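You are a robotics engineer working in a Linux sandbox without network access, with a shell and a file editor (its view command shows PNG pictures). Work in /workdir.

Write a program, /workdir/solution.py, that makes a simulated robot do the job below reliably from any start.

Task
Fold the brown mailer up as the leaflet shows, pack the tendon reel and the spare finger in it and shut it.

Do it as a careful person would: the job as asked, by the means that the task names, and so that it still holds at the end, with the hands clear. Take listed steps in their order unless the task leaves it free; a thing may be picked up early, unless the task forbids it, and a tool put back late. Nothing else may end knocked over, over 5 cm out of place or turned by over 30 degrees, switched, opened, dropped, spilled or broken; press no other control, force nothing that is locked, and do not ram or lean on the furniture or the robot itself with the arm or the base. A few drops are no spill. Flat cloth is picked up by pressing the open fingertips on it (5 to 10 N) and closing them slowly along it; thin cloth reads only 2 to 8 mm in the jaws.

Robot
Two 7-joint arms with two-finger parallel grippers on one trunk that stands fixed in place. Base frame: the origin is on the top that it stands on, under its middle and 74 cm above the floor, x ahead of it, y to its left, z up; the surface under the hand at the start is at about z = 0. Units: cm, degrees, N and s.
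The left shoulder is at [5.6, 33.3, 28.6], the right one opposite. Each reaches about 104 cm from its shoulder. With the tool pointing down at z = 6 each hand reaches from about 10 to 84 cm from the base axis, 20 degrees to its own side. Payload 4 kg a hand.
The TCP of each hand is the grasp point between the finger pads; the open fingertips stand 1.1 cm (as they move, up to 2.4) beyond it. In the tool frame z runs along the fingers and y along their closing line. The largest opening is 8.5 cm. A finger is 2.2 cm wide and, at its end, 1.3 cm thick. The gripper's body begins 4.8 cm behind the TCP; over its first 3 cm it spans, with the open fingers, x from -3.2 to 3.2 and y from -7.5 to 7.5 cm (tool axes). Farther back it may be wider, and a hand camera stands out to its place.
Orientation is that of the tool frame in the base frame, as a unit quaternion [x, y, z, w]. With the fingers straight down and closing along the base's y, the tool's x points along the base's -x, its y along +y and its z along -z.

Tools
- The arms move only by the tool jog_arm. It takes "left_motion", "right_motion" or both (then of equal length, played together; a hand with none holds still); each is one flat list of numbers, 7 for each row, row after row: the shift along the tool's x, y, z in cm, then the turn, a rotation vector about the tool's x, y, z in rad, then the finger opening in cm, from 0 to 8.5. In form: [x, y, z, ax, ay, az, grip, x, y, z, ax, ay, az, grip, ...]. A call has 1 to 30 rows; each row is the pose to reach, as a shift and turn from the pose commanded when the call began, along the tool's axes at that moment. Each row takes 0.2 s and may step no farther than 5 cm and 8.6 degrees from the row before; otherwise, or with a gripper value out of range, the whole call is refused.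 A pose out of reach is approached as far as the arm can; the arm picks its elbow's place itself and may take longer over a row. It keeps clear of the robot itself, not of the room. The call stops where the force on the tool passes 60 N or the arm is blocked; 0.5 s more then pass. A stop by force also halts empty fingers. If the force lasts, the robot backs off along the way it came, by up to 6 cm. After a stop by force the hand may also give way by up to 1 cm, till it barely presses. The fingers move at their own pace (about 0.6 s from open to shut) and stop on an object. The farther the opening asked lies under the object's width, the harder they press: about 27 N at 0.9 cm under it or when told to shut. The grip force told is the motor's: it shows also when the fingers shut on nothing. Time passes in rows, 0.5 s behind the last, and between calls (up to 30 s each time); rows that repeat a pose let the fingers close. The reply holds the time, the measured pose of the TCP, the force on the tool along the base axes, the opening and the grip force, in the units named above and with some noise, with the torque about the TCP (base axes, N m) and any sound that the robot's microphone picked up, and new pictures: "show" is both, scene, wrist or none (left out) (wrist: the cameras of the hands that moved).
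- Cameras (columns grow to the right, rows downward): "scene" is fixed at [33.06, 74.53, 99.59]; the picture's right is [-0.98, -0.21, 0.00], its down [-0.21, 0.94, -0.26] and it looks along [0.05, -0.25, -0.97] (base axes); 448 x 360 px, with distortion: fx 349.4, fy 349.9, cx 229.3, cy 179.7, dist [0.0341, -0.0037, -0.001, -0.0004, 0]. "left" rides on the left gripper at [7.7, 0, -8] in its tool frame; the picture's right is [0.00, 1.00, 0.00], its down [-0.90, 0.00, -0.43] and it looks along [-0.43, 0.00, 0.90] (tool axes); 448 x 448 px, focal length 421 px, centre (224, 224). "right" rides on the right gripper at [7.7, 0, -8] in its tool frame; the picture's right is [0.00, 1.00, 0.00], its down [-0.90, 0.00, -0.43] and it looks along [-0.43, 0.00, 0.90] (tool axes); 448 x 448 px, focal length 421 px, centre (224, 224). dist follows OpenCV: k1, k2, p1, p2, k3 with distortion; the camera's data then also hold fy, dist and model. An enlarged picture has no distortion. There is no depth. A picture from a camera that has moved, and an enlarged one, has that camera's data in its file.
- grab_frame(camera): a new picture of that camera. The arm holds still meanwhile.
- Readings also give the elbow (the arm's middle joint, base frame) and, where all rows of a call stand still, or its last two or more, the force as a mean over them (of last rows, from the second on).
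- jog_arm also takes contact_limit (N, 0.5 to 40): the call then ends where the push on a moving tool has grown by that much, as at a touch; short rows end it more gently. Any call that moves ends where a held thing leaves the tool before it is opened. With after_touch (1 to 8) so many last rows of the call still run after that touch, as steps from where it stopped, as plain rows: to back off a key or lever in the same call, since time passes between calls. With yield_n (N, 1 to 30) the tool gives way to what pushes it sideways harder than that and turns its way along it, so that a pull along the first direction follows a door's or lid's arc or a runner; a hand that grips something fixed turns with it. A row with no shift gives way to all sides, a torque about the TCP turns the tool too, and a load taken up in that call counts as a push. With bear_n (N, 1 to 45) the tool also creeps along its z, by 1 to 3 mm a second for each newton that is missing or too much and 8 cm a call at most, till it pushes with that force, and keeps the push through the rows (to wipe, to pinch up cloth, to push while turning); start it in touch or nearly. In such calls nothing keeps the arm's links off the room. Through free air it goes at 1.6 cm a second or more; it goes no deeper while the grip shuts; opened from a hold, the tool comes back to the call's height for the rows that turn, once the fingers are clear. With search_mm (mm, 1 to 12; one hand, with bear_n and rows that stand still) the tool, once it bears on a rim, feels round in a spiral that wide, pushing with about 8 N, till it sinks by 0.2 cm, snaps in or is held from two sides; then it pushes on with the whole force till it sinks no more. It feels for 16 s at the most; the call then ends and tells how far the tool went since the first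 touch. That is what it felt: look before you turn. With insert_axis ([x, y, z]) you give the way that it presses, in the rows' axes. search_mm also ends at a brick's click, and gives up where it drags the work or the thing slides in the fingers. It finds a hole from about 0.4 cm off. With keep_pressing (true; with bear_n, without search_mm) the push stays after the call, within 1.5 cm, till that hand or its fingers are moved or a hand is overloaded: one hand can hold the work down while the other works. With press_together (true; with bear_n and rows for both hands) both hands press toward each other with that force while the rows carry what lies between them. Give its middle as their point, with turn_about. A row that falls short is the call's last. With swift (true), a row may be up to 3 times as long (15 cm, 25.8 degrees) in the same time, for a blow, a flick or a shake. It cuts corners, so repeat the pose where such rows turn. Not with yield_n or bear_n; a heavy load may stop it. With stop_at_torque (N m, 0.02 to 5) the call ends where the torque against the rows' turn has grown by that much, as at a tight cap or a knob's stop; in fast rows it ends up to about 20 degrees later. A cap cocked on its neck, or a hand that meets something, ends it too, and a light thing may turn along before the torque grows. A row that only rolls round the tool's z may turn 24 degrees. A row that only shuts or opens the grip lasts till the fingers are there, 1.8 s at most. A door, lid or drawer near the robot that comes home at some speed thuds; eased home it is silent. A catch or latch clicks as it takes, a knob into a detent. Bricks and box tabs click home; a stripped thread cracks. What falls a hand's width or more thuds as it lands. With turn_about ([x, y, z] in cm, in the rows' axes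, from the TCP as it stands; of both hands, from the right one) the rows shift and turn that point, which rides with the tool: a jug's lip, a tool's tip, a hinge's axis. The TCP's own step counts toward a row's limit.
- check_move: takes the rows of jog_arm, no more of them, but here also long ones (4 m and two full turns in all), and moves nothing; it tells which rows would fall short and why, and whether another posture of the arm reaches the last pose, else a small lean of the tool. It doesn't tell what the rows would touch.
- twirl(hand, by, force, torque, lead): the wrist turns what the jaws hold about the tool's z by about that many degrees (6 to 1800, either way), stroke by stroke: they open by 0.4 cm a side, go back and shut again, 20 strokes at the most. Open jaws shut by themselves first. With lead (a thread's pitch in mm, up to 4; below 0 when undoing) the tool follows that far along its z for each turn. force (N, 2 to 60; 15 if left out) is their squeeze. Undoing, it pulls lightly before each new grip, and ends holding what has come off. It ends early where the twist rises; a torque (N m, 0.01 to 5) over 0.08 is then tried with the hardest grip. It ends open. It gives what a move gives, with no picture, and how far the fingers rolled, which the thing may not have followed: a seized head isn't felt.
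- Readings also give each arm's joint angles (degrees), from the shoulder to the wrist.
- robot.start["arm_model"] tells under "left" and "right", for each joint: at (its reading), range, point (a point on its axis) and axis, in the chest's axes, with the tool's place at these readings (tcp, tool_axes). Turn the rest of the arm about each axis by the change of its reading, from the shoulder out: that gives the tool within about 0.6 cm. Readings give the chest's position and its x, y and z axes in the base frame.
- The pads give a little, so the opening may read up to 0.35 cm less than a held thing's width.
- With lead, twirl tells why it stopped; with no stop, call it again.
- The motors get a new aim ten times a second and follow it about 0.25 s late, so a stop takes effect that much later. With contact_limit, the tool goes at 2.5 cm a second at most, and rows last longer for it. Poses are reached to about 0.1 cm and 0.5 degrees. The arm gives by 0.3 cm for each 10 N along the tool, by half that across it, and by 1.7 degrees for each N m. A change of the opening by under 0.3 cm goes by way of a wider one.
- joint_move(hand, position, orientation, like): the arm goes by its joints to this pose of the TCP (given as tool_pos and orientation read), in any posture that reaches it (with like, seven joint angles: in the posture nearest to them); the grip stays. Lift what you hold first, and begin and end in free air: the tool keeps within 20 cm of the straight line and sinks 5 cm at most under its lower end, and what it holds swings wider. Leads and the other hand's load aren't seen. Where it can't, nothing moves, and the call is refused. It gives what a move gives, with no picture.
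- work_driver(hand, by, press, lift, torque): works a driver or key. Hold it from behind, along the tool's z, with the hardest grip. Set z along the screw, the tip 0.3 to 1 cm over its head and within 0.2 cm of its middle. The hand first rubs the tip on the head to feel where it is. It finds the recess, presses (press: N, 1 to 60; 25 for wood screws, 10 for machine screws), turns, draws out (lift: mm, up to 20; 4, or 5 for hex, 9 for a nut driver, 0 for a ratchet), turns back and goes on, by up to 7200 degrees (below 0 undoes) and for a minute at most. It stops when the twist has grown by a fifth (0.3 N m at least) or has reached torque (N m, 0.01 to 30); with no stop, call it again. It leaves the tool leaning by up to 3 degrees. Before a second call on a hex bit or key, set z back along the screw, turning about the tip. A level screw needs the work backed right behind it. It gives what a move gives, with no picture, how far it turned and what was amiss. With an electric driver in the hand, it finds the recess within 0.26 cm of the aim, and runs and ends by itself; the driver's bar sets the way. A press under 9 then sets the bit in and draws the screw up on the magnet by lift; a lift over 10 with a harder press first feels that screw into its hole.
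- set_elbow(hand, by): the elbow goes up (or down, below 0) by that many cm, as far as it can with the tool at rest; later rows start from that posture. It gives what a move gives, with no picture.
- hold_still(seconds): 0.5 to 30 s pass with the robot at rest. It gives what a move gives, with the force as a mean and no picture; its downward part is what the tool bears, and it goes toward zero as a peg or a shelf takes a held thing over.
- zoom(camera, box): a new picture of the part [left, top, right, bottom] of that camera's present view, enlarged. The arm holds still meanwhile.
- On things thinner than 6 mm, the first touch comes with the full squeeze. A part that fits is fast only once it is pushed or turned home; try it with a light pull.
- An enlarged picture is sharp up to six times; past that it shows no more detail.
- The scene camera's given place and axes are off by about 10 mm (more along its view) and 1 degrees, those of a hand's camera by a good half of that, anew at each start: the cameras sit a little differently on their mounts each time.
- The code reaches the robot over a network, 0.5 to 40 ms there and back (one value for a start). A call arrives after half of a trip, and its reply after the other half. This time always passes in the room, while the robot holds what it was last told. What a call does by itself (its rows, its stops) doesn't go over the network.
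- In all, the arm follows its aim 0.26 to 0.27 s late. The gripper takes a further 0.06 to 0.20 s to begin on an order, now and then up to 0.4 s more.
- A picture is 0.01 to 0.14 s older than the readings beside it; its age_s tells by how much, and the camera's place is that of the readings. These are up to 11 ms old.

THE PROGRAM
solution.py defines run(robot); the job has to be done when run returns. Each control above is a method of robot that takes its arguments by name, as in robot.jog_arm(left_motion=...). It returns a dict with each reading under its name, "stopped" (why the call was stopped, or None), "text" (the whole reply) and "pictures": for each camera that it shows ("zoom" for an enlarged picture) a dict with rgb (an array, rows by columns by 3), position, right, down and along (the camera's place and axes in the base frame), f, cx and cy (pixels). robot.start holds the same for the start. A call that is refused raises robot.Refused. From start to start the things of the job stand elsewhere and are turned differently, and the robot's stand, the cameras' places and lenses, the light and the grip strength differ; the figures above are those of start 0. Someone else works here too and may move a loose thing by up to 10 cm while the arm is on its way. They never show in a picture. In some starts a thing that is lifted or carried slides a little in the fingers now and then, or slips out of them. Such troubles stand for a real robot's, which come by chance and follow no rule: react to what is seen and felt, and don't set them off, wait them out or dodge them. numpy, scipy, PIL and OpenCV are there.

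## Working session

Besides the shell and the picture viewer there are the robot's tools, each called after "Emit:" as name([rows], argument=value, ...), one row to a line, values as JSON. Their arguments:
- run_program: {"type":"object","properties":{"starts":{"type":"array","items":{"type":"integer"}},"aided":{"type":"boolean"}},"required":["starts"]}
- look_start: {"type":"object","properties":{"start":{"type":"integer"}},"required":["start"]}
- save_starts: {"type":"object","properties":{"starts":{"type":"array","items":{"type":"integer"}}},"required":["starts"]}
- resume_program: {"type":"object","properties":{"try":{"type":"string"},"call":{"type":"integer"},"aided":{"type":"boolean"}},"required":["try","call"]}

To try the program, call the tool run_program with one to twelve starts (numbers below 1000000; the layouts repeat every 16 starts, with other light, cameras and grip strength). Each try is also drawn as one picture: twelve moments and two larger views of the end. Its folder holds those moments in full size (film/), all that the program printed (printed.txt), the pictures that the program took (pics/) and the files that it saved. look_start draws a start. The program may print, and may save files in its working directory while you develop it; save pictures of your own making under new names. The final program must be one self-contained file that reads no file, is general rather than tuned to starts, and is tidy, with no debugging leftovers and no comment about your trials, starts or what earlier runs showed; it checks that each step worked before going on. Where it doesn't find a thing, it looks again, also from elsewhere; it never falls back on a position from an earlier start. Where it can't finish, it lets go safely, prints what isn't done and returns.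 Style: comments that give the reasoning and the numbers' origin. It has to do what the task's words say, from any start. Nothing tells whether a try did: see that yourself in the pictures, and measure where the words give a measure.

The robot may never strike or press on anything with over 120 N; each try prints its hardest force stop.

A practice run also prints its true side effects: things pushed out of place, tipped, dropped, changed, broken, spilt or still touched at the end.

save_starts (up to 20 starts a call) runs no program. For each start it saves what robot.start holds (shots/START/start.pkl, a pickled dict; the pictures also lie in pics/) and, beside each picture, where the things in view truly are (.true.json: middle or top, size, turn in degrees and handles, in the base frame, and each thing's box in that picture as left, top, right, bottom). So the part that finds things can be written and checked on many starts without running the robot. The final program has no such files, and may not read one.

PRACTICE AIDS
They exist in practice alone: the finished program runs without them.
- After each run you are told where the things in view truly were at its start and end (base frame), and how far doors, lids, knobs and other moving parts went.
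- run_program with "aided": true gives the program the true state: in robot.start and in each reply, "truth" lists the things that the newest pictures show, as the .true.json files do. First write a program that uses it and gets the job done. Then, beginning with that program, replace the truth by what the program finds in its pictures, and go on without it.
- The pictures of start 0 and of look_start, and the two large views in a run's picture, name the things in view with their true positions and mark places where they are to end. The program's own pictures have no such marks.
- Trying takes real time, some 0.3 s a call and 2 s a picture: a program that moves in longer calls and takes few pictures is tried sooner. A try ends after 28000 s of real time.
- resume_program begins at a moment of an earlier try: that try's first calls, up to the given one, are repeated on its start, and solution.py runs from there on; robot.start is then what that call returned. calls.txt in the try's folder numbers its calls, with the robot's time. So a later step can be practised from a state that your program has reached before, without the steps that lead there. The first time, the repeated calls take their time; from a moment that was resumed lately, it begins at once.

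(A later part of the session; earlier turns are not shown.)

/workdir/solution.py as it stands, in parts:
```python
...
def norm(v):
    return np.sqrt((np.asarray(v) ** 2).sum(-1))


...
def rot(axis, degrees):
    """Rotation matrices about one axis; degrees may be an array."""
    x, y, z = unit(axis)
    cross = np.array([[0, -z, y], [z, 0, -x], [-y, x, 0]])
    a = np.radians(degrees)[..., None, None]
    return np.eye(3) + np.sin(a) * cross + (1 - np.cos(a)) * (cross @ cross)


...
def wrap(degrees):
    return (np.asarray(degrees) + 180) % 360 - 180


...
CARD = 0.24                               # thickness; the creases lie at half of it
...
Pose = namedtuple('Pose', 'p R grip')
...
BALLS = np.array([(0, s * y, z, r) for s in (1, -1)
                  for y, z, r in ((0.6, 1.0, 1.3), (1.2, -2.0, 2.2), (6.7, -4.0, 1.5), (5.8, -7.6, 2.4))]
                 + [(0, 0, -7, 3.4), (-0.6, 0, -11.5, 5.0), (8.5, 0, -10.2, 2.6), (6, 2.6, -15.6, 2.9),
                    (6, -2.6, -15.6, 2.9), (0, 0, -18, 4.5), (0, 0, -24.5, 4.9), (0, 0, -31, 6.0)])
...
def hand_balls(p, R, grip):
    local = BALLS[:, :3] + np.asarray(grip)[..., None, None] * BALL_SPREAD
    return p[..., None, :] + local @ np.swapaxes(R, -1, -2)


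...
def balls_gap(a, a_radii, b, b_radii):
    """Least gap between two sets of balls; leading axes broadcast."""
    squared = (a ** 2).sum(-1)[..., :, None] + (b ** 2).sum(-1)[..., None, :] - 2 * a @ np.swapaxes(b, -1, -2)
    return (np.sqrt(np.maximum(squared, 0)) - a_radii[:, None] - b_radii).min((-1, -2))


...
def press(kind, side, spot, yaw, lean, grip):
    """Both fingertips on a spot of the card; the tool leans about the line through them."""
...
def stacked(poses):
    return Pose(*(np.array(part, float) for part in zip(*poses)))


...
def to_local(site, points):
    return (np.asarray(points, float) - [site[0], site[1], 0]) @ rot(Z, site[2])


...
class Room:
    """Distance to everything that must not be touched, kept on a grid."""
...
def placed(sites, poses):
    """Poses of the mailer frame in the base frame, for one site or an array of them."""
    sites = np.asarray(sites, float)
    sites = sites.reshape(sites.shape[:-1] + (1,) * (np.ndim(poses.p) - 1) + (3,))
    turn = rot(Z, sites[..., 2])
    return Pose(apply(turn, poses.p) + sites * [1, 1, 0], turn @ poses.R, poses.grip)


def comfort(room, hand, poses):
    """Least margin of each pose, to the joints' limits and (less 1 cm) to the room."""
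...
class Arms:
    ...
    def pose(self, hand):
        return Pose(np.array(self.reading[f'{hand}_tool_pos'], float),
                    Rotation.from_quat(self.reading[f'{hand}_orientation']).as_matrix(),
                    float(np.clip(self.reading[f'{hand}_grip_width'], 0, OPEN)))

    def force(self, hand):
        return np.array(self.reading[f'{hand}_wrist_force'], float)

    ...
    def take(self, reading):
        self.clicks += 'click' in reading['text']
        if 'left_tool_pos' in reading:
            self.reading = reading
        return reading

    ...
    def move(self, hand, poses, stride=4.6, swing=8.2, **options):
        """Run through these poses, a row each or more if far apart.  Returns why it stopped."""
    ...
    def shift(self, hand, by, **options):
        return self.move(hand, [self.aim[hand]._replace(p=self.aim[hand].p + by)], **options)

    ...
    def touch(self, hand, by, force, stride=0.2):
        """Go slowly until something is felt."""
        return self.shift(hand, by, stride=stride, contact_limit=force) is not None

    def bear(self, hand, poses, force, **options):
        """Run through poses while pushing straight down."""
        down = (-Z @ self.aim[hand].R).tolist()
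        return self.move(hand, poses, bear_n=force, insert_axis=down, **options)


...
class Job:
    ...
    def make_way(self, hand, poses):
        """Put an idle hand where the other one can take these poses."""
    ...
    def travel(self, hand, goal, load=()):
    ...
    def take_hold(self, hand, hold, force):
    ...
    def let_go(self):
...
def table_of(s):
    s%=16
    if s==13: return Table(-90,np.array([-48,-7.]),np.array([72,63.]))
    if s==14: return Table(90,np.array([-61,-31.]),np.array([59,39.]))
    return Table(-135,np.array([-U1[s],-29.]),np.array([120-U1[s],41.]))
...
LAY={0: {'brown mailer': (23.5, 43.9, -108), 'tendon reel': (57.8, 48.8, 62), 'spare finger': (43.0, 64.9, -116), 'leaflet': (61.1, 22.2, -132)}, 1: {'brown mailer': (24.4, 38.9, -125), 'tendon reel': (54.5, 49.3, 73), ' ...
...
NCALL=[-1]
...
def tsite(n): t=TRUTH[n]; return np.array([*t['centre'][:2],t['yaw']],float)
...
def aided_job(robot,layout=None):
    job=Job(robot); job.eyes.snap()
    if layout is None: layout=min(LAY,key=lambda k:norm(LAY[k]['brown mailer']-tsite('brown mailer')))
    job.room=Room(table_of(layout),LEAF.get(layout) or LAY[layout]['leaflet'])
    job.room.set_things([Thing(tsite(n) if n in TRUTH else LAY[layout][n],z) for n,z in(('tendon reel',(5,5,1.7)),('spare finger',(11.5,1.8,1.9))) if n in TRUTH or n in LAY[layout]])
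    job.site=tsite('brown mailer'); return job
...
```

```bash
cd /workdir && cat dev/e4.py dev/e5.py; for r in runs/01[0-4]*; do echo $r; grep -v '^\(left\|right\|chest\|t:\)' $r/printed.txt | cut -c1-150 | head -24; done
```

```text
import re,pickle
def run(robot):
    b=Bot(robot); t0=time.time()
    C=np.array([36,0,35.])
    jm(b,'left',[38,35,35],frame(DOWN,x=[1,0,0]))
    jm(b,'right',C,frame(DOWN,x=[.3,-1,0]))
    b.go(right=[(C,frame(DOWN,x=[0,-1,0]),0)])
    b.go(left=[([36,25,35],frame(DOWN,x=[0,1,0]),0)])
    r=b.check('left',[(C+[0,d,0],frame(DOWN,x=[0,1,0]),0) for d in np.arange(20,5,-.5)])
    print({k:v for k,v in r.items() if k!='text'}); print(r['text'],time.time()-t0)
    r=b.check('left',[(C+[0,0,0],frame(DOWN,x=[0,1,0]),0)]); print(r['text'],time.time()-t0)
    r=b.check('left',[(C+[0,0,0],frame(DOWN,x=[1,0,0]),0)]); print(r['text'],time.time()-t0)
import pickle
def run(robot):
    b=Bot(robot); m=M(b); D={}
    def snap(n,cam,box=None):
        p=b.snap(n,cam,box); D[n]=(p,b.pose('left'),b.pose('right'),b.last['left_joint angles'],b.last['right_joint angles'])
    def look(h,C,T,up):
        z=unit(np.array(T)-C); Rc=frame(z,x=up); R=Rc@rot([0,1,0],25.5); return np.array(C)-R@np.array([7.7,0,-8]),R
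    # blank from above
    for i,(x,y) in enumerate([(-10,0),(0,17),(0,5)]):
        T=m.P(x,y,0); C=T+[0,0,28 if i<2 else 48]
        jm(b,'left',*look('left',C,T,[1,0.3,0])) if i==0 else b.mv('left',*look('left',C,T,[1,0.3,0]))
        snap(f'b{i}','left')
    D['truth']=b.truth
    jm(b,'left',[36,42,14],frame(DOWN,x=[1,0,0]))
    jm(b,'right',*look('right',[36,-3,26.],[36,42,26],[0,0,1]))
    snap('g0','right'); snap('g1','right',[150,200,300,350])
    b.go(left=[(None,None,0)]*3); snap('g1c','right',[150,200,300,350])
    b.mv('left',None,frame(DOWN,x=[0,-1,0])); snap('g2','right'); snap('g3','right',[150,200,300,350])
    b.go(left=[(None,None,8.5)]*3); snap('g4','right',[150,200,300,350])
    b.go(left=[(None,None,4.5)]*3); snap('g5','right',[150,200,300,350])
    jm(b,'right',[36,-25,30],frame(DOWN,x=[1,0,0]))
    jm(b,'left',*look('left',[22,55,30.],[0,0,18],[0,0,1]));snap('m0','left')
    pickle.dump(D,open('D.pkl','wb'))
runs/010_start4
jm right [ 65.35  24.79  -0.    89.46 -18.26  39.27 -60.11] [65.9, 24.6, 0.9, 89.7, -18.9, 39.2, -59.3] (array([-0.03, -0.06,  0.01]), array([ 0.03, -
hold tip [ 2.   -2.57  0.59] F [0.9  0.92 5.2 ] {} [0.  0.  0.1] 173.0 0
table tip [ -4.02 -13.1   -0.  ] F [ 0.68 -0.62 -0.3 ] {} [0.  0.  0.1] 173.0 0
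up tip [ -4.02 -13.09  -0.  ] F [-0.25  1.18  1.4 ] {} [0.  0.  0.1] 173.0 0
edge tip [ -4.05 -11.68   0.05] F [ 0.73 -1.02  1.1 ] {} [0.14 0.52 0.1 ] 171.0 0
[ -4.05 -11.68   2.45]
arc0 tip [ -4.05 -11.73   0.06] F [-0.15 -0.01 -0.1 ] {} [0.14 0.52 0.1 ] 171.0 0
arc5 tip [ -4.02 -11.65   0.52] F [ 0.07 -0.11  0.48] {} [0.14 0.52 0.1 ] 171.0 0
arc10 tip [ -4.02 -11.61   1.04] F [-0.1  -0.06 -0.16] {} [0.14 0.52 0.1 ] 171.0 0
arc20 tip [ -3.99 -11.28   2.05] F [ 0.21 -0.1   0.21] {} [0.14 0.52 0.1 ] 171.0 0
arc30 tip [ -3.95 -10.88   2.99] F [ 0.25 -0.01  0.23] {} [0.14 0.52 0.1 ] 171.0 0
arc40 tip [ -4.04 -10.31   3.76] F [0.11 0.33 0.13] {} [0.14 0.52 0.1 ] 171.0 0
arc50 tip [-4.01 -9.52  4.42] F [ 0.04 -0.07  0.22] {} [0.14 0.52 0.1 ] 171.0 0
y-8.3 tip [-4.02 -9.54  4.29] F [0.06 0.18 0.09] {} [0.14 0.52 0.1 ] 171.0 0
y-7 tip [-3.95 -8.16  4.27] F [-0.01  0.03 -0.08] {} [0.14 0.52 0.1 ] 171.0 0
y-8 tip [-3.98 -9.19  4.29] F [ 0.13  0.14 -0.08] {} [0.14 0.52 0.1 ] 171.0 0
y-9 tip [ -3.99 -10.15   4.28] F [ 0.02 -0.13 -0.02] {} [0.14 0.52 0.1 ] 171.0 0
y-10 tip [ -3.94 -11.11   4.31] F [ 0.    0.07 -0.07] {} [0.14 0.52 0.1 ] 171.0 0
y-11 tip [ -4.   -12.14   3.44] F [ 0.02 -0.01 -0.2 ] {} [0.14 0.52 0.1 ] 171.0 0
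y-8 tip [-4.  -9.2  3.4] F [ 0.    0.15 -0.18] {} [0.14 0.52 0.1 ] 171.0 0
hold tip [1.97 2.96 0.58] F [0.39 1.76 5.2 ] {} [0.14 0.52 0.1 ] 171.0 0
y-7 tip [-3.95 -8.15  3.4 ] F [-0.03  0.14 -0.03] {} [0.14 0.52 0.1 ] 171.0 0
y-6 tip [-3.95 -7.15  3.45] F [0.   0.32 0.19] {} [0.14 0.52 0.1 ] 171.0 0
y-5.3 tip [-4.   -6.48  3.4 ] F [-0.04 -0.13 -0.13] {} [0.14 0.52 0.1 ] 171.0 0
runs/011_start4
jm right [ 64.94  24.87   0.    89.25 -14.49  38.13  27.28] [63.7, 25.0, -1.6, 89.2, -13.4, 37.9, 26.9] (array([ 0.03,  0.02, -0.03]), array([-0.02, -
hold tip [-1.51 -3.32 -0.37] F [0.54 2.18 7.5 ] {} [ 0.01 -0.1   0.1 ] 173.0 0
table tip [ -3.04 -13.13   0.  ] F [ 0.67 -0.52 -0.4 ] {} [ 0.01 -0.1   0.1 ] 173.0 0
up tip [ -3.04 -13.12   0.  ] F [ 0.2  -0.78  0.8 ] {} [ 0.01 -0.1   0.1 ] 173.0 0
edge tip [ -3.05 -11.62   0.11] F [-0.09 -0.92 -0.9 ] {} [0.13 0.62 0.1 ] 172.0 0
[ -3.03 -11.64   2.44]
arc0 tip [ -3.02 -11.62   0.11] F [-0.08 -0.15  0.2 ] {} [0.13 0.62 0.1 ] 172.0 0
arc5 tip [ -3.03 -11.49   0.55] F [-0.05 -0.39  0.2 ] {'front wall': 1} [0.11 0.72 0.1 ] 171.0 0
arc10 tip [ -3.02 -11.47   1.1 ] F [-0.06  0.29 -0.17] {'front wall': 1} [0.11 0.72 0.1 ] 171.0 0
arc20 tip [ -2.98 -11.18   2.09] F [-0.12 -0.02  0.38] {'front wall': 1} [0.11 0.72 0.1 ] 171.0 0
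arc30 tip [ -2.97 -10.67   2.99] F [-0.03 -0.02  0.33] {'front wall': 1} [0.11 0.72 0.1 ] 171.0 0
arc40 tip [ -3.05 -10.27   3.81] F [ 0.15 -3.11 -1.59] {'front wall': 1} [0.11 0.72 0.1 ] 171.0 0
arc50 tip [-3.08 -9.76  4.43] F [-0.04 -8.79 -3.96] {'front wall': 1} [0.11 0.72 0.1 ] 171.0 0
runs/012_start4
jm right [ 63.54  22.36   0.    97.85 -26.17  26.94  39.44] [63.1, 22.4, -0.3, 97.9, -26.4, 26.9, 40.2] (array([ 0.01, -0.04, -0.04]), array([ 0.05, -
hold tip [-1.54 -2.02 -0.18] F [ 0.81  3.66 11.41] o [-0.44 -0.56 -0.1 ] {} [ 0.02 -0.2   0.1 ] 173.0 0
table tip [ -3.02 -13.15   0.02] F [-0.1  -0.01 -0.3 ] o [-0.11  4.22 15.  ] {} [ 0.02 -0.2   0.1 ] 173.0 0
up tip [ -3.01 -13.14   0.02] F [ 0.3  -0.77  0.7 ] o [ 0.89  5.05 16.1 ] {} [ 0.02 -0.2   0.1 ] 173.0 0
edge tip [ -2.97 -12.46   0.08] F [ 0.09 -0.69 -0.3 ] o [ 1.3  5.  15.3] {'front wall': 1} [ 0.02 -0.2   0.1 ] 173.0 0
[ -2.96 -12.46   2.48]
arc0 tip [ -2.97 -12.46   0.07] F [-0.23 -0.37 -0.07] o [ 0.64  4.61 14.7 ] {} [ 0.02 -0.2   0.1 ] 173.0 0
arc5 tip [ -2.99 -12.45   0.52] F [ 0.16 -2.43 -1.12] o [ 0.58  4.3  15.7 ] {'front wall': 5} [ 0.02 -0.2   0.1 ] 173.0 0
arc10 tip [ -2.99 -12.29   0.99] F [-0.11  0.01  0.01] o [ 0.51  4.9  14.7 ] {} [ 0.02 -0.2   0.1 ] 173.0 0
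arc20 tip [ -3.01 -12.     2.08] F [ 0.27  0.11 -0.11] o [ 1.21  4.88 15.1 ] {} [ 0.02 -0.2   0.1 ] 173.0 0
arc30 tip [ -2.98 -11.6    2.98] F [-0.04 -0.26  0.26] o [ 0.61  3.2  15.8 ] {} [ 0.02 -0.2   0.1 ] 173.0 0
arc40 tip [ -2.96 -10.97   3.8 ] F [ 0.03  0.   -0.07] o [ 0.93  3.94 14.4 ] {} [ 0.02 -0.2   0.1 ] 173.0 0
arc50 tip [ -2.93 -10.3    4.52] F [0.05 0.33 0.18] o [ 1.47  3.61 15.3 ] {} [ 0.02 -0.2   0.1 ] 173.0 0
runs/013_start4
jm right [ 63.54  22.36   0.    97.85 -26.17  26.94  39.44] [64.0, 22.4, 0.8, 97.7, -26.4, 27.2, 39.5] (array([ 0.05, -0.  ,  0.01]), array([-0.2 ,  0
hold tip [-1.55 -2.07 -0.2 ] F [ 1.66  7.11 17.34] o [-0.45  0.35 -0.1 ] {} [-0.06 -0.31  0.1 ] 173.0 0
table tip [ -2.95 -13.17  -0.01] F [-0.45 -0.46  1.1 ] o [ 2.05  8.72 23.1 ] {} [-0.06 -0.31  0.1 ] 173.0 0
up tip [ -2.96 -13.06   0.03] F [ 0.3  -0.77  0.7 ] o [ 0.22  8.09 24.2 ] {} [-0.06 -0.31  0.1 ] 173.0 0
edge tip [ -2.97 -12.6    0.05] F [-0.06 -1.12  0.3 ] o [ 0.2   8.19 24.3 ] {} [-0.06 -0.31  0.1 ] 173.0 0
[ -2.97 -12.61   2.45]
arc0 tip [ -2.97 -12.6    0.  ] F [ 0.64 -3.84  0.14] o [ 1.75  7.87 24.5 ] {} [-0.06 -0.31  0.1 ] 173.0 0
arc5 tip [ -2.96 -12.58   0.43] F [ 0.39 -5.06 -0.49] o [ 1.44  7.94 24.4 ] {'front wall': 4} [-0.06 -0.31  0.1 ] 173.0 0
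arc10 tip [ -2.98 -12.53   0.97] F [ 0.54 -5.19 -1.26] o [ 1.15  8.7  24.8 ] {'front wall': 9} [-0.06 -0.31  0.1 ] 173.0 0
arc15 tip [ -2.98 -12.43   1.44] F [ 1.8  -6.04 -1.52] o [ 0.85  8.67 24.5 ] {'front wall': 14} [-0.06 -0.31  0.1 ] 173.0 0
arc20 tip [ -3.02 -12.3    2.  ] F [ 0.45 -6.01 -1.03] o [ 1.07  8.49 23.5 ] {'front wall': 18} [-0.06 -0.31  0.1 ] 173.0 0
arc30 tip [ -3.02 -11.88   2.94] F [ 0.59 -6.67  0.36] o [ 0.9   8.27 23.7 ] {'front wall': 27} [-0.06 -0.31  0.1 ] 173.0 0
arc40 tip [ -3.03 -11.38   3.73] F [ 1.42 -7.41  2.4 ] o [ 1.95  7.9  23.2 ] {'front wall': 36} [-0.06 -0.31  0.1 ] 173.0 0
arc50 tip [ -3.04 -10.68   4.51] F [ 1.43 -7.76  4.35] o [ 1.2   8.31 24.6 ] {'front wall': 46} [-0.06 -0.31  0.1 ] 173.0 0
y-8.3 tip [ -3.03 -10.23   4.83] F [  4.32 -13.1   12.51] o [ 2.2   8.33 24.5 ] {'front wall': 51} [-0.06 -0.31  0.1 ] 173.0 0
y-7.5 tip [-3.05 -9.66  5.2 ] F [  6.59 -16.36  21.84] o [ 0.91  8.17 25.6 ] {'front wall': 58} [-0.06 -0.31  0.1 ] 173.0 0
y-8 tip [-3.05 -9.97  5.01] F [  5.87 -14.06  16.48] o [ 1.16  8.61 24.  ] {'front wall': 54} [-0.06 -0.31  0.1 ] 173.0 0
y-9 tip [ -3.09 -10.56   4.55] F [ 2.34 -8.08  7.09] o [ 2.35  8.75 24.6 ] {'front wall': 47} [-0.06 -0.31  0.1 ] 173.0 0
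y-10 tip [ -2.98 -11.09   4.27] F [0.28 0.24 0.11] o [ 1.21  8.21 25.2 ] {'front wall': 27} [-0.06 -0.31  0.1 ] 173.0 0
y-11 tip [ -3.02 -12.01   3.48] F [-0.04 -0.17 -0.35] o [ 1.11  9.   24.1 ] {'front wall': 27} [-0.06 -0.31  0.1 ] 173.0 0
y-8 tip [-3.05 -9.09  3.39] F [ 0.02  0.35 -0.24] o [ 1.19  7.5  24.8 ] {'front wall': 27} [-0.06 -0.31  0.1 ] 173.0 0
hold tip [-1.55  2.21 -0.21] F [ 1.46  7.09 18.5 ] o [ 0.35 -0.36  0.7 ] {'left back ear': 1, 'front wall': 27} [-0.09  3.21  0.1 ] 172.0 0
y-7 tip [-3.05 -8.19  3.41] F [-0.27  0.32 -0.18] o [ 2.09  8.42 25.1 ] {'left back ear': 1, 'front wall': 27} [-0.09  3.21  0.1 ] 172.0 0
y-6 tip [-2.99 -7.09  3.45] F [0.05 0.16 0.14] o [ 1.03  9.7  25.2 ] {'left back ear': 1, 'front wall': 27} [-0.09  3.21  0.1 ] 172.0 0
runs/014_start4
jm right [ 63.54  22.36   0.    97.85 -26.17  26.94  39.44] [62.7, 22.4, -0.9, 97.7, -25.1, 26.9, 38.8] (array([ 0.05, -0.01,  0.02]), array([-0.04, -
hold tip [-1.67 -1.26 -0.26] F [ 0.38  5.08 12.98] o [ 1.03 -0.18  0.2 ] {} [-0.15 -1.23  0.1 ] 173.0 0
edge tip [ -2.84 -10.38   0.31] F [-0.25  0.37  0.3 ] o [ 0.18  9.19 23.  ] {} [-0.05 -0.41  0.1 ] 173.0 0
60 tip [-2.83 -7.21  5.32] F [-0.57  0.53  0.5 ] o [ 0.5   8.22 24.3 ] {} [-0.05 -0.41  0.1 ] 173.0 0
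75 tip [-2.8  -5.72  5.9 ] F [-0.63  1.03  0.5 ] o [ 1.07  7.69 22.7 ] {} [-0.05 -0.41  0.1 ] 173.0 0
82 tip [-2.83 -5.09  6.08] F [ 0.62 -0.13 -0.2 ] o [-0.01  9.07 22.2 ] {} [-0.05 -0.41  0.1 ] 173.0 0
down tip [-2.88 -5.07  5.03] F [-0.58 -0.17  3.8 ] o [ 0.52  9.74 23.2 ] {} [-0.05 -0.41  0.1 ] 173.0 0
90 tip [-3.01 -6.36  4.92] F [-0.   -0.15  0.13] o [ 0.6   9.85 25.  ] {} [-0.04 -0.51  0.1 ] 173.0 0
rel tip [ -2.95 -10.21   2.7 ] F [-0.37 -1.05  0.1 ] o [ 1.41  9.85 25.  ] {} [-0.04 -0.51  0.1 ] 173.0 0
later tip [ -2.96 -10.21   2.71] F [ 0.17 -0.12 -0.01] o [ 0.88  9.28 23.8 ] {} [-0.04 -0.51  0.1 ] 173.0 0
  stop: stopped in row 1 (right hand): the held thing left the tool; the commanded pose is now the measured one
hold tip [-1.63  3.81 -0.24] F [ 0.64  5.06 13.62] o [ 0.77 -0.51  0.3 ] {'left back ear': 1} [-0.19 -1.74  0.1 ] 172.0 0
top105 tip [-2.98 -5.13  4.77] F [-0.28  0.49  0.09] o [ 0.52  9.26 24.9 ] {'left back ear': 1} [-0.06 -0.31  0.1 ] 172.0 0
  -24 tip [-2.97 -7.14  4.79] F [ 0.09 -0.18 -0.27] o [ 1.07  8.94 23.9 ] {'left back ear': 1} [-0.06 -0.31  0.1 ] 172.0 0
  rel tip [-2.91 -9.67  3.35] F [-0.48 -0.17  1.  ] o [ 0.19  8.71 23.4 ] {'left back ear': 1} [-0.06 -0.31  0.1 ] 172.0 0
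top120 tip [-2.96 -3.92  4.36] F [0.34 0.07 0.06] o [ 1.18  8.14 24.5 ] {'left back ear': 1} [-0.06 -0.31  0.1 ] 173.0 0
  -24 tip [-2.98 -5.82  4.94] F [ 0.09  0.   -0.1 ] o [ 0.39  8.03 23.9 ] {'left back ear': 1} [-0.06 -0.31  0.1 ] 173.0 0
  rel tip [-2.96 -9.69  3.39] F [ 0.2   0.73 -0.6 ] o [ 0.16  7.49 23.8 ] {'left back ear': 1} [-0.04 -0.41  0.1 ] 173.0 0
top120 tip [-2.92 -3.96  4.3 ] F [-0.1  -0.   -0.18] o [ 0.81  7.89 23.9 ] {'left back ear': 1} [-0.04 -0.41  0.1 ] 173.0 0
held tip [-2.92 -3.96  4.3 ] F [-0.04  0.08 -0.03] o [ 1.05  6.21 23.1 ] {'left back ear': 1} [-0.04 -0.41  0.1 ] 173.0 0
  -24 tip [-2.98 -5.82  4.88] F [0.08 0.02 0.1 ] o [ 1.    8.72 25.9 ] {'left back ear': 1} [-0.04 -0.41  0.1 ] 173.0 0
  rel tip [-2.96 -9.79  3.39] F [-0.03  0.2  -0.2 ] o [ 1.39  8.07 25.2 ] {'left back ear': 1} [-0.04 -0.41  0.1 ] 173.0 0
top135 tip [-2.94 -2.98  3.63] F [-0.37 -0.12  0.06] o [ 0.35  6.82 25.5 ] {'left back ear': 1} [-0.04 -0.41  0.1 ] 173.0 0
  -24 tip [-2.89 -4.68  4.62] F [-0.02 -0.13 -0.28] o [ 0.58  8.06 25.1 ] {'left back ear': 1} [-0.04 -0.41  0.1 ] 173.0 0
```

```bash
cd /workdir && cat > dev/m4.py <<'E'
def drag(job,hand,spot,yaw,lean,grip,d,N,label,roll=0,dist=1.5):
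    a=job.arms; job.site=tsite('brown mailer'); M=rot(Z,job.site[2])
    h=press('base',None,spot,yaw,lean,grip); P=h.pose
    if roll: R=P.R@rot(X,roll); P=Pose(P.p+Z*(grip/2+.7)*abs(np.sin(np.radians(roll))),R,grip)
    P=placed(job.site,P); job.travel(hand,P._replace(p=P.p+Z*3))
    a.move(hand,[P._replace(p=P.p+Z*.7)]); a.touch(hand,-1.5*Z,2.5); a.bear(hand,[a.aim[hand]]*6,N,keep_pressing=True); p0=a.pose(hand).p; out=[]
    for k in range(2):
        aim=a.aim[hand]; a.bear(hand,[aim._replace(p=aim.p+M@d*dist)],N,stride=.25,keep_pressing=True); F=a.force(hand); out.append(f'{(F@M).round(1)} mu {norm(F[:2])/F[2]:.2f}')
    moved=(a.pose(hand).p-p0)@M
    a.bear(hand,[a.aim[hand]]*4,2); a.shift(hand,Z*3,stride=1)
    a.take(a.robot.grab_frame(camera='scene')); t=tsite('brown mailer')
    print(label,*out,'hand',moved[:2],'card',to_local(job.site,t*[1,1,0])[:2],wrap(t[2]-job.site[2]),flush=True)
def run(robot):
    job=aided_job(robot); a=job.arms
    job.take_hold('right',press('flap','right',(17.7,0,CARD),0,0,6.3),35); print('call',NCALL[0])
    S=(-3,17,CARD)
    for args in ((S,90,0,0,X,8,'shut flat'),(S,90,0,6.3,X,8,'open flat y'),(S,90,0,6.3,-Y,8,'open flat x'),(S,90,-20,6.3,X,8,'open lean y'),(S,90,-20,6.3,-Y,8,'open lean x'),(S,90,0,3,X,8,'roll',12),((-14,25,0),90,0,0,X,8,'table')):
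        try: drag(job,'left',*args)
        except Trouble as e: print(args[6],e)
    job.let_go(); job.make_way('right',placed(job.site,stacked([press('base',None,(0,8,CARD),90,0,6.3).pose])))
    for args in (((0,8,CARD),90,0,6.3,X,8,'free flat'),((0,8,CARD),90,0,6.3,X,20,'free flat 20'),((0,8,CARD),90,-20,6.3,X,14,'free lean')):
        try: drag(job,'left',*args)
        except Trouble as e: print(args[6],e)
E
./build dev/m4.py; cat > /tmp/t.py <<'E'
exec(open('solution.py').read())
for lay in (13,12):
    room=Room(table_of(lay),LAY[lay]['leaflet']); site=np.array(LAY[lay]['brown mailer'],float)
    print([comfort(room,'right',placed(site,stacked([press('flap','right',(17.7,0,CARD),y,0,6.3).pose]))) for y in (0,90,180,270)])
    for S in((-3,17,CARD),(-3,14,CARD),(0,8,CARD),(-14,25,0),(-15,12,0)):
        print(S,[comfort(room,'left',placed(site,stacked([press('flap','right',S,y,l,6.3).pose for l in(0,-20,20)]))) for y in (0,90,180,270)])
E
python /tmp/t.py
```

```text
[array([-1.41]), array([-1.41]), array([-1.41]), array([-1.41])]
(-3, 17, 0.24) [array([-1.53, -3.91,  4.19]), array([-1.53, -3.74,  0.35]), array([-1.53, -0.89, -3.91]), array([-1.53, -0.82, -3.74])]
(-3, 14, 0.24) [array([-2.54, -6.58,  6.74]), array([-2.54, -4.71,  2.89]), array([-2.54, -1.65, -6.58]), array([-2.54, -0.99, -4.71])]
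(0, 8, 0.24) [array([-2.9 , -9.69,  5.48]), array([-2.9 , -2.81,  5.02]), array([-2.9 , -2.89, -9.69]), array([-2.9 , -0.69, -2.43])]
(-14, 25, 0) [array([-1.19, -1.56, -0.49]), array([ -1.19, -10.46,  -1.74]), array([-1.19, -0.49,  1.42]), array([ -1.19,  -3.17, -10.46])]
(-15, 12, 0) [array([-14.  , -10.35,  -1.36]), array([-14.  , -16.55,   1.56]), array([-14.  ,  -4.29, -10.35]), array([-14.  ,  -4.32, -16.55])]
[array([2.48]), array([1.78]), array([2.56]), array([1.78])]
(-3, 17, 0.24) [array([-1.53, -4.25,  4.24]), array([-1.53, -8.75,  4.49]), array([-1.53,  0.29, -0.28]), array([-1.53, -2.46, -8.75])]
(-3, 14, 0.24) [array([-2.88, -3.26,  5.39]), array([-2.88, -8.87,  6.26]), array([-2.88, -0.76, -3.26]), array([-2.88, -2.55, -8.87])]
(0, 8, 0.24) [array([-4.62, -8.71,  5.17]), array([-4.62, -9.21,  5.33]), array([-4.62, -2.23, -8.71]), array([-4.62, -2.32, -9.21])]
(-14, 25, 0) [array([-0.6 , -2.25,  0.55]), array([ -3.11, -13.46,  -7.39]), array([-1.45,  0.55, -4.32]), array([ -4.44,  -4.73, -13.46])]
(-15, 12, 0) [array([-14.  ,  -2.55,  -2.26]), array([-14.  , -16.29,   3.24]), array([-14.  ,  -2.77,  -2.55]), array([-14.  ,  -4.95, -16.29])]
```

```bash
cd /workdir && cat > /tmp/t.py <<'E'
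exec(open('solution.py').read())
for lay in (13,12):
    room=Room(table_of(lay),LAY[lay]['leaflet']); site=np.array(LAY[lay]['brown mailer'],float)
    for S in((5,14,CARD),(0,8,CARD),(16,12,0)):
        print(S,[comfort(room,'right',placed(site,stacked([press('flap','right',S,y,l,6.3).pose for l in(0,-20,20)]))) for y in (0,90,180,270)])
    W=hand_balls(*press('flap','right',(5,14,CARD),90,0,6.3).pose)
    o=[]
    for S in((-4,-7,CARD),(-4,0,CARD),(-4,16,CARD),(0,-7,CARD),(4,-7,CARD),(-10,16,CARD)):
      for y in range(0,360,45):
        for l in(-35,-20,20,35):
            h=press('flap','right',S,y,l,6.3); o.append((round(min(comfort(room,'left',placed(site,stacked([h.pose,h.hover]))).min(),balls_gap(W,BALLS[:,3],hand_balls(*h.pose),BALLS[:,3])),1),S,y,l))
    print(sorted(o)[-3:])
E
python /tmp/t.py
```

```text
(5, 14, 0.24) [array([4.27, 0.85, 0.67]), array([5.96, 3.24, 1.33]), array([5.55, 0.67, 5.95]), array([6.61, 3.22, 3.24])]
(0, 8, 0.24) [array([ 1.9 , -0.53, -0.64]), array([7.05, 5.12, 7.39]), array([ 7.05, -0.64,  4.32]), array([5.19, 4.75, 1.44])]
(16, 12, 0) [array([2.38, 0.7 , 1.11]), array([2.38, 1.12, 0.75]), array([2.38, 1.11, 5.37]), array([2.38, 0.72, 1.12])]
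[(np.float64(1.6), (-10, 16, 0.24), 135, 20), (np.float64(2.5), (-4, 16, 0.24), 135, 35), (np.float64(5.1), (-10, 16, 0.24), 135, 35)]
(5, 14, 0.24) [array([4.26, 2.78, 0.14]), array([3.56, 3.86, 2.47]), array([4.4 , 3.5 , 4.64]), array([3.56, 2.59, 3.86])]
(0, 8, 0.24) [array([3.32, 1.42, 3.21]), array([10.06,  4.61,  6.31]), array([7.75, 3.21, 3.5 ]), array([7.6 , 5.61, 4.61])]
(16, 12, 0) [array([-2.7 , -2.35, -6.69]), array([-3.42, -3.12, -4.37]), array([-2.7 , -3.34, -2.35]), array([-3.42, -4.24, -3.12])]
[(np.float64(2.4), (-4, 0, 0.24), 0, 35), (np.float64(2.6), (4, -7, 0.24), 45, 20), (np.float64(3.0), (4, -7, 0.24), 45, 35)]
```

```bash
cd /workdir && python - <<'E'
s=open('dev/m4.py').read(); s=s[:s.index('def run')]+'''def run(robot):
    job=aided_job(robot); a=job.arms
    job.make_way('right',placed(job.site,stacked([press('flap','right',(-10,16,CARD),135,35,3).pose])))
    job.take_hold('left',press('flap','right',(-10,16,CARD),135,35,3),35); print('call',NCALL[0])
    S=(5,13,CARD)
    for args in ((S,270,0,0,X,8,'shut flat'),(S,270,0,6.3,X,8,'open flat y'),(S,270,0,6.3,-Y,8,'open flat x'),(S,270,-20,6.3,X,8,'open lean y'),(S,270,-20,6.3,-Y,8,'open lean x'),(S,270,0,3,X,8,'roll',12),((16,13,0),180,0,0,X,8,'table')):
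        try: drag(job,'right',*args)
        except Trouble as e: print(args[6],e)
    job.let_go(); job.make_way('left',placed(job.site,stacked([press('base',None,(0,8,CARD),90,0,6.3).pose])))
    for args in (((0,8,CARD),270,0,6.3,X,8,'free flat'),((0,8,CARD),270,0,6.3,X,20,'free flat 20'),((0,8,CARD),270,-20,6.3,X,14,'free lean')):
        try: drag(job,'right',*args)
        except Trouble as e: print(args[6],e)
'''
open('dev/m4.py','w').write(s)
E
./build dev/m4.py
```

```text
(no output)
```

Emit:
run_program(starts=[13], aided=true)

```text
start 13: the program ran to its end; ended at 153 s after 106 calls; force stops 0; side effects: none; picture: runs/025_start13/film.png
truly, at the start (base frame, cm): brown mailer middle [12.5, 10.9, 0.1], turned -80.0 degrees; tendon reel middle [18.9, 32.5, 0.9], turned -85.0 degrees; brown mailer inside top [12.8, 11.0, 0.3], turned -80.0 degrees; spare finger middle [33.0, 35.0, 1.0], turned -45.0 degrees; leaflet middle [49.2, 5.1, 13.3], turned -93.0 degrees; brown mailer right lid wing middle [30.1, 3.8, 0.1], turned to 0.0 degrees (shut 90.0, open 0.0); brown mailer tuck flap middle [36.0, 14.9, 0.1], turned to -0.0 degrees (shut 90.0, open 0.0); brown mailer lid middle [28.4, 13.6, 0.1], turned to -0.0 degrees (shut 90.0, open 0.0); brown mailer right back ear middle [22.1, 1.7, 0.1], turned to 0.0 degrees (shut 90.0, open 0.0); lid middle [15.0, 62.0, 27.4], turned -90.0 degrees; brown mailer back wall middle [20.5, 12.3, 0.1], turned to -0.0 degrees (shut 90.0, open 0.0); silica gel jar middle [15.0, 62.0, 21.9], turned -90.0 degrees; brown mailer left lid wing middle [26.8, 23.4, 0.1], turned to 0.0 degrees (shut 90.0, open 0.0); brown mailer right outer wall middle [14.4, -0.7, 0.1], turned to -0.0 degrees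 (shut 90.0, open 0.0); brown mailer right wall top middle [15.0, -3.9, 0.1], turned to -0.0 degrees (shut 90.0, open 0.0); brown mailer right inner wall middle [15.5, -7.1, 0.1], turned to -0.0 degrees (shut 90.0, open 0.0)
truly, at the end (base frame, cm): brown mailer middle [13.0, 5.7, 0.1], turned -81.0 degrees; tendon reel middle [18.9, 32.5, 0.9], turned -85.0 degrees; brown mailer inside top [13.4, 5.8, 0.3], turned -81.0 degrees; spare finger middle [33.0, 35.0, 1.0], turned -45.0 degrees; brown mailer back wall middle [21.1, 7.0, 0.1], turned to -0.0 degrees (shut 90.0, open 0.0); brown mailer lid middle [29.0, 8.3, 0.1], turned to 0.0 degrees (shut 90.0, open 0.0); brown mailer right back ear middle [22.6, -3.5, 0.2], turned to 0.8 degrees (shut 90.0, open 0.0); brown mailer left back ear middle [19.3, 17.5, 0.2], turned to 1.3 degrees (shut 90.0, open 0.0); brown mailer right lid wing middle [30.6, -1.6, 0.2], turned to 0.6 degrees (shut 90.0, open 0.0); brown mailer left lid wing middle [27.5, 18.1, 0.2], turned to 1.2 degrees (shut 90.0, open 0.0); brown mailer right outer wall middle [14.9, -5.9, 0.1], turned to 0.0 degrees (shut 90.0, open 0.0); brown mailer left outer wall middle [11.2, 17.4, 0.1], turned to 0.0 degrees (shut 90.0, open 0.0); brown mailer tuck flap middle [36.6, 9.4, 0.1], turned to 0.0 degrees (shut 90.0, open 0.0); brown mailer front wall middle [5.0, 4.5, 0.1], turned to 0.0 degrees (shut 90.0, open 0.0); brown mailer right wall top middle [15.4, -9.1, 0.1], turned to -0.0 degrees (shut 90.0, open 0.0); brown mailer left wall top middle [10.7, 20.6, 0.1], turned to 0.0 degrees (shut 90.0, open 0.0)
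truly, parts that move: brown mailer right lid wing turns from 90 (shut) to 0 (open) degrees: 0 at the start, 0 to 0.6 on the way, 0.6 at the end; brown mailer tuck flap turns from 90 (shut) to 0 (open) degrees: -0 at the start, -0 to 0.1 on the way, 0 at the end; brown mailer lid turns from 90 (shut) to 0 (open) degrees: -0 at the start, -0 to 0.2 on the way, 0 at the end; brown mailer right back ear turns from 90 (shut) to 0 (open) degrees: 0 at the start, 0 to 0.8 on the way, 0.8 at the end; brown mailer back wall turns from 90 (shut) to 0 (open) degrees: -0 at the start, -0.1 to 0.1 on the way, -0 at the end; brown mailer left lid wing turns from 90 (shut) to 0 (open) degrees: 0 at the start, -0.2 to 1.2 on the way, 1.2 at the end; brown mailer right outer wall turns from 90 (shut) to 0 (open) degrees: -0 at the start, -0 to 0.1 on the way, 0 at the end; brown mailer right wall top turns from 90 (shut) to 0 (open) degrees: -0 at the start, -0.1 to -0 on the way, -0 at the end
call 7
shut flat [-4.9  0.3  7.3] mu 0.68 [-4.4 -1.8  8. ] mu 0.59 hand [2.45 0.08] card [0. 0.] 0.0
open flat y [-1.6 -0.3  7.3] mu 0.22 [-0.   0.9  9.2] mu 0.10 hand [2.9  0.12] card [0. 0.] 0.0
open flat x [0.9 5.8 7.7] mu 0.77 [-0.4  3.7  7. ] mu 0.53 hand [-0.07 -2.59] card [-0.36 -0.34] -2.0
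   stop: stopped in row 4 (right hand): the held thing left the tool; the commanded pose is now the measured one
open lean y [-3.6  0.5  7.1] mu 0.51 [-4.2 -0.6  7.4] mu 0.58 hand [2.45 0.12] card [0. 0.] 0.0
open lean x [0.1 4.2 8. ] mu 0.53 [-1.6  3.4  6. ] mu 0.62 hand [-0.12 -2.74] card [0. 0.] 0.0
roll [-4.2  0.1  7.1] mu 0.60 [-4.1 -0.4  6.6] mu 0.62 hand [2.69 0.05] card [0. 0.] 0.0
table [-3.7 -0.3  5.1] mu 0.72 [-4.8 -0.1  8. ] mu 0.60 hand [2.53 0.14] card [0. 0.] 0.0
   stop: stopped in row 3 (left hand): the held thing left the tool; the commanded pose is now the measured one
   stop: stopped in row 3 (right hand): the held thing left the tool; the commanded pose is now the measured one
free flat [-3.2  0.7  7. ] mu 0.47 [-3.4 -0.6  8.3] mu 0.42 hand [2.74 0.03] card [2.02 0.02] 0.0
   stop: stopped in row 4 (right hand): the held thing left the tool; the commanded pose is now the measured one
free flat 20 [-4.1 -2.3 17.6] mu 0.26 [-6.9 -0.9 18.2] mu 0.38 hand [2.1  0.18] card [1.53 0.09] 0.0
   stop: stopped in row 4 (right hand): the held thing left the tool; the commanded pose is now the measured one
free lean [-6.4 -1.4 12.9] mu 0.51 [-5.7 -1.2 13. ] mu 0.45 hand [2.42 0.09] card [2.02 0.02] 1.0
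```

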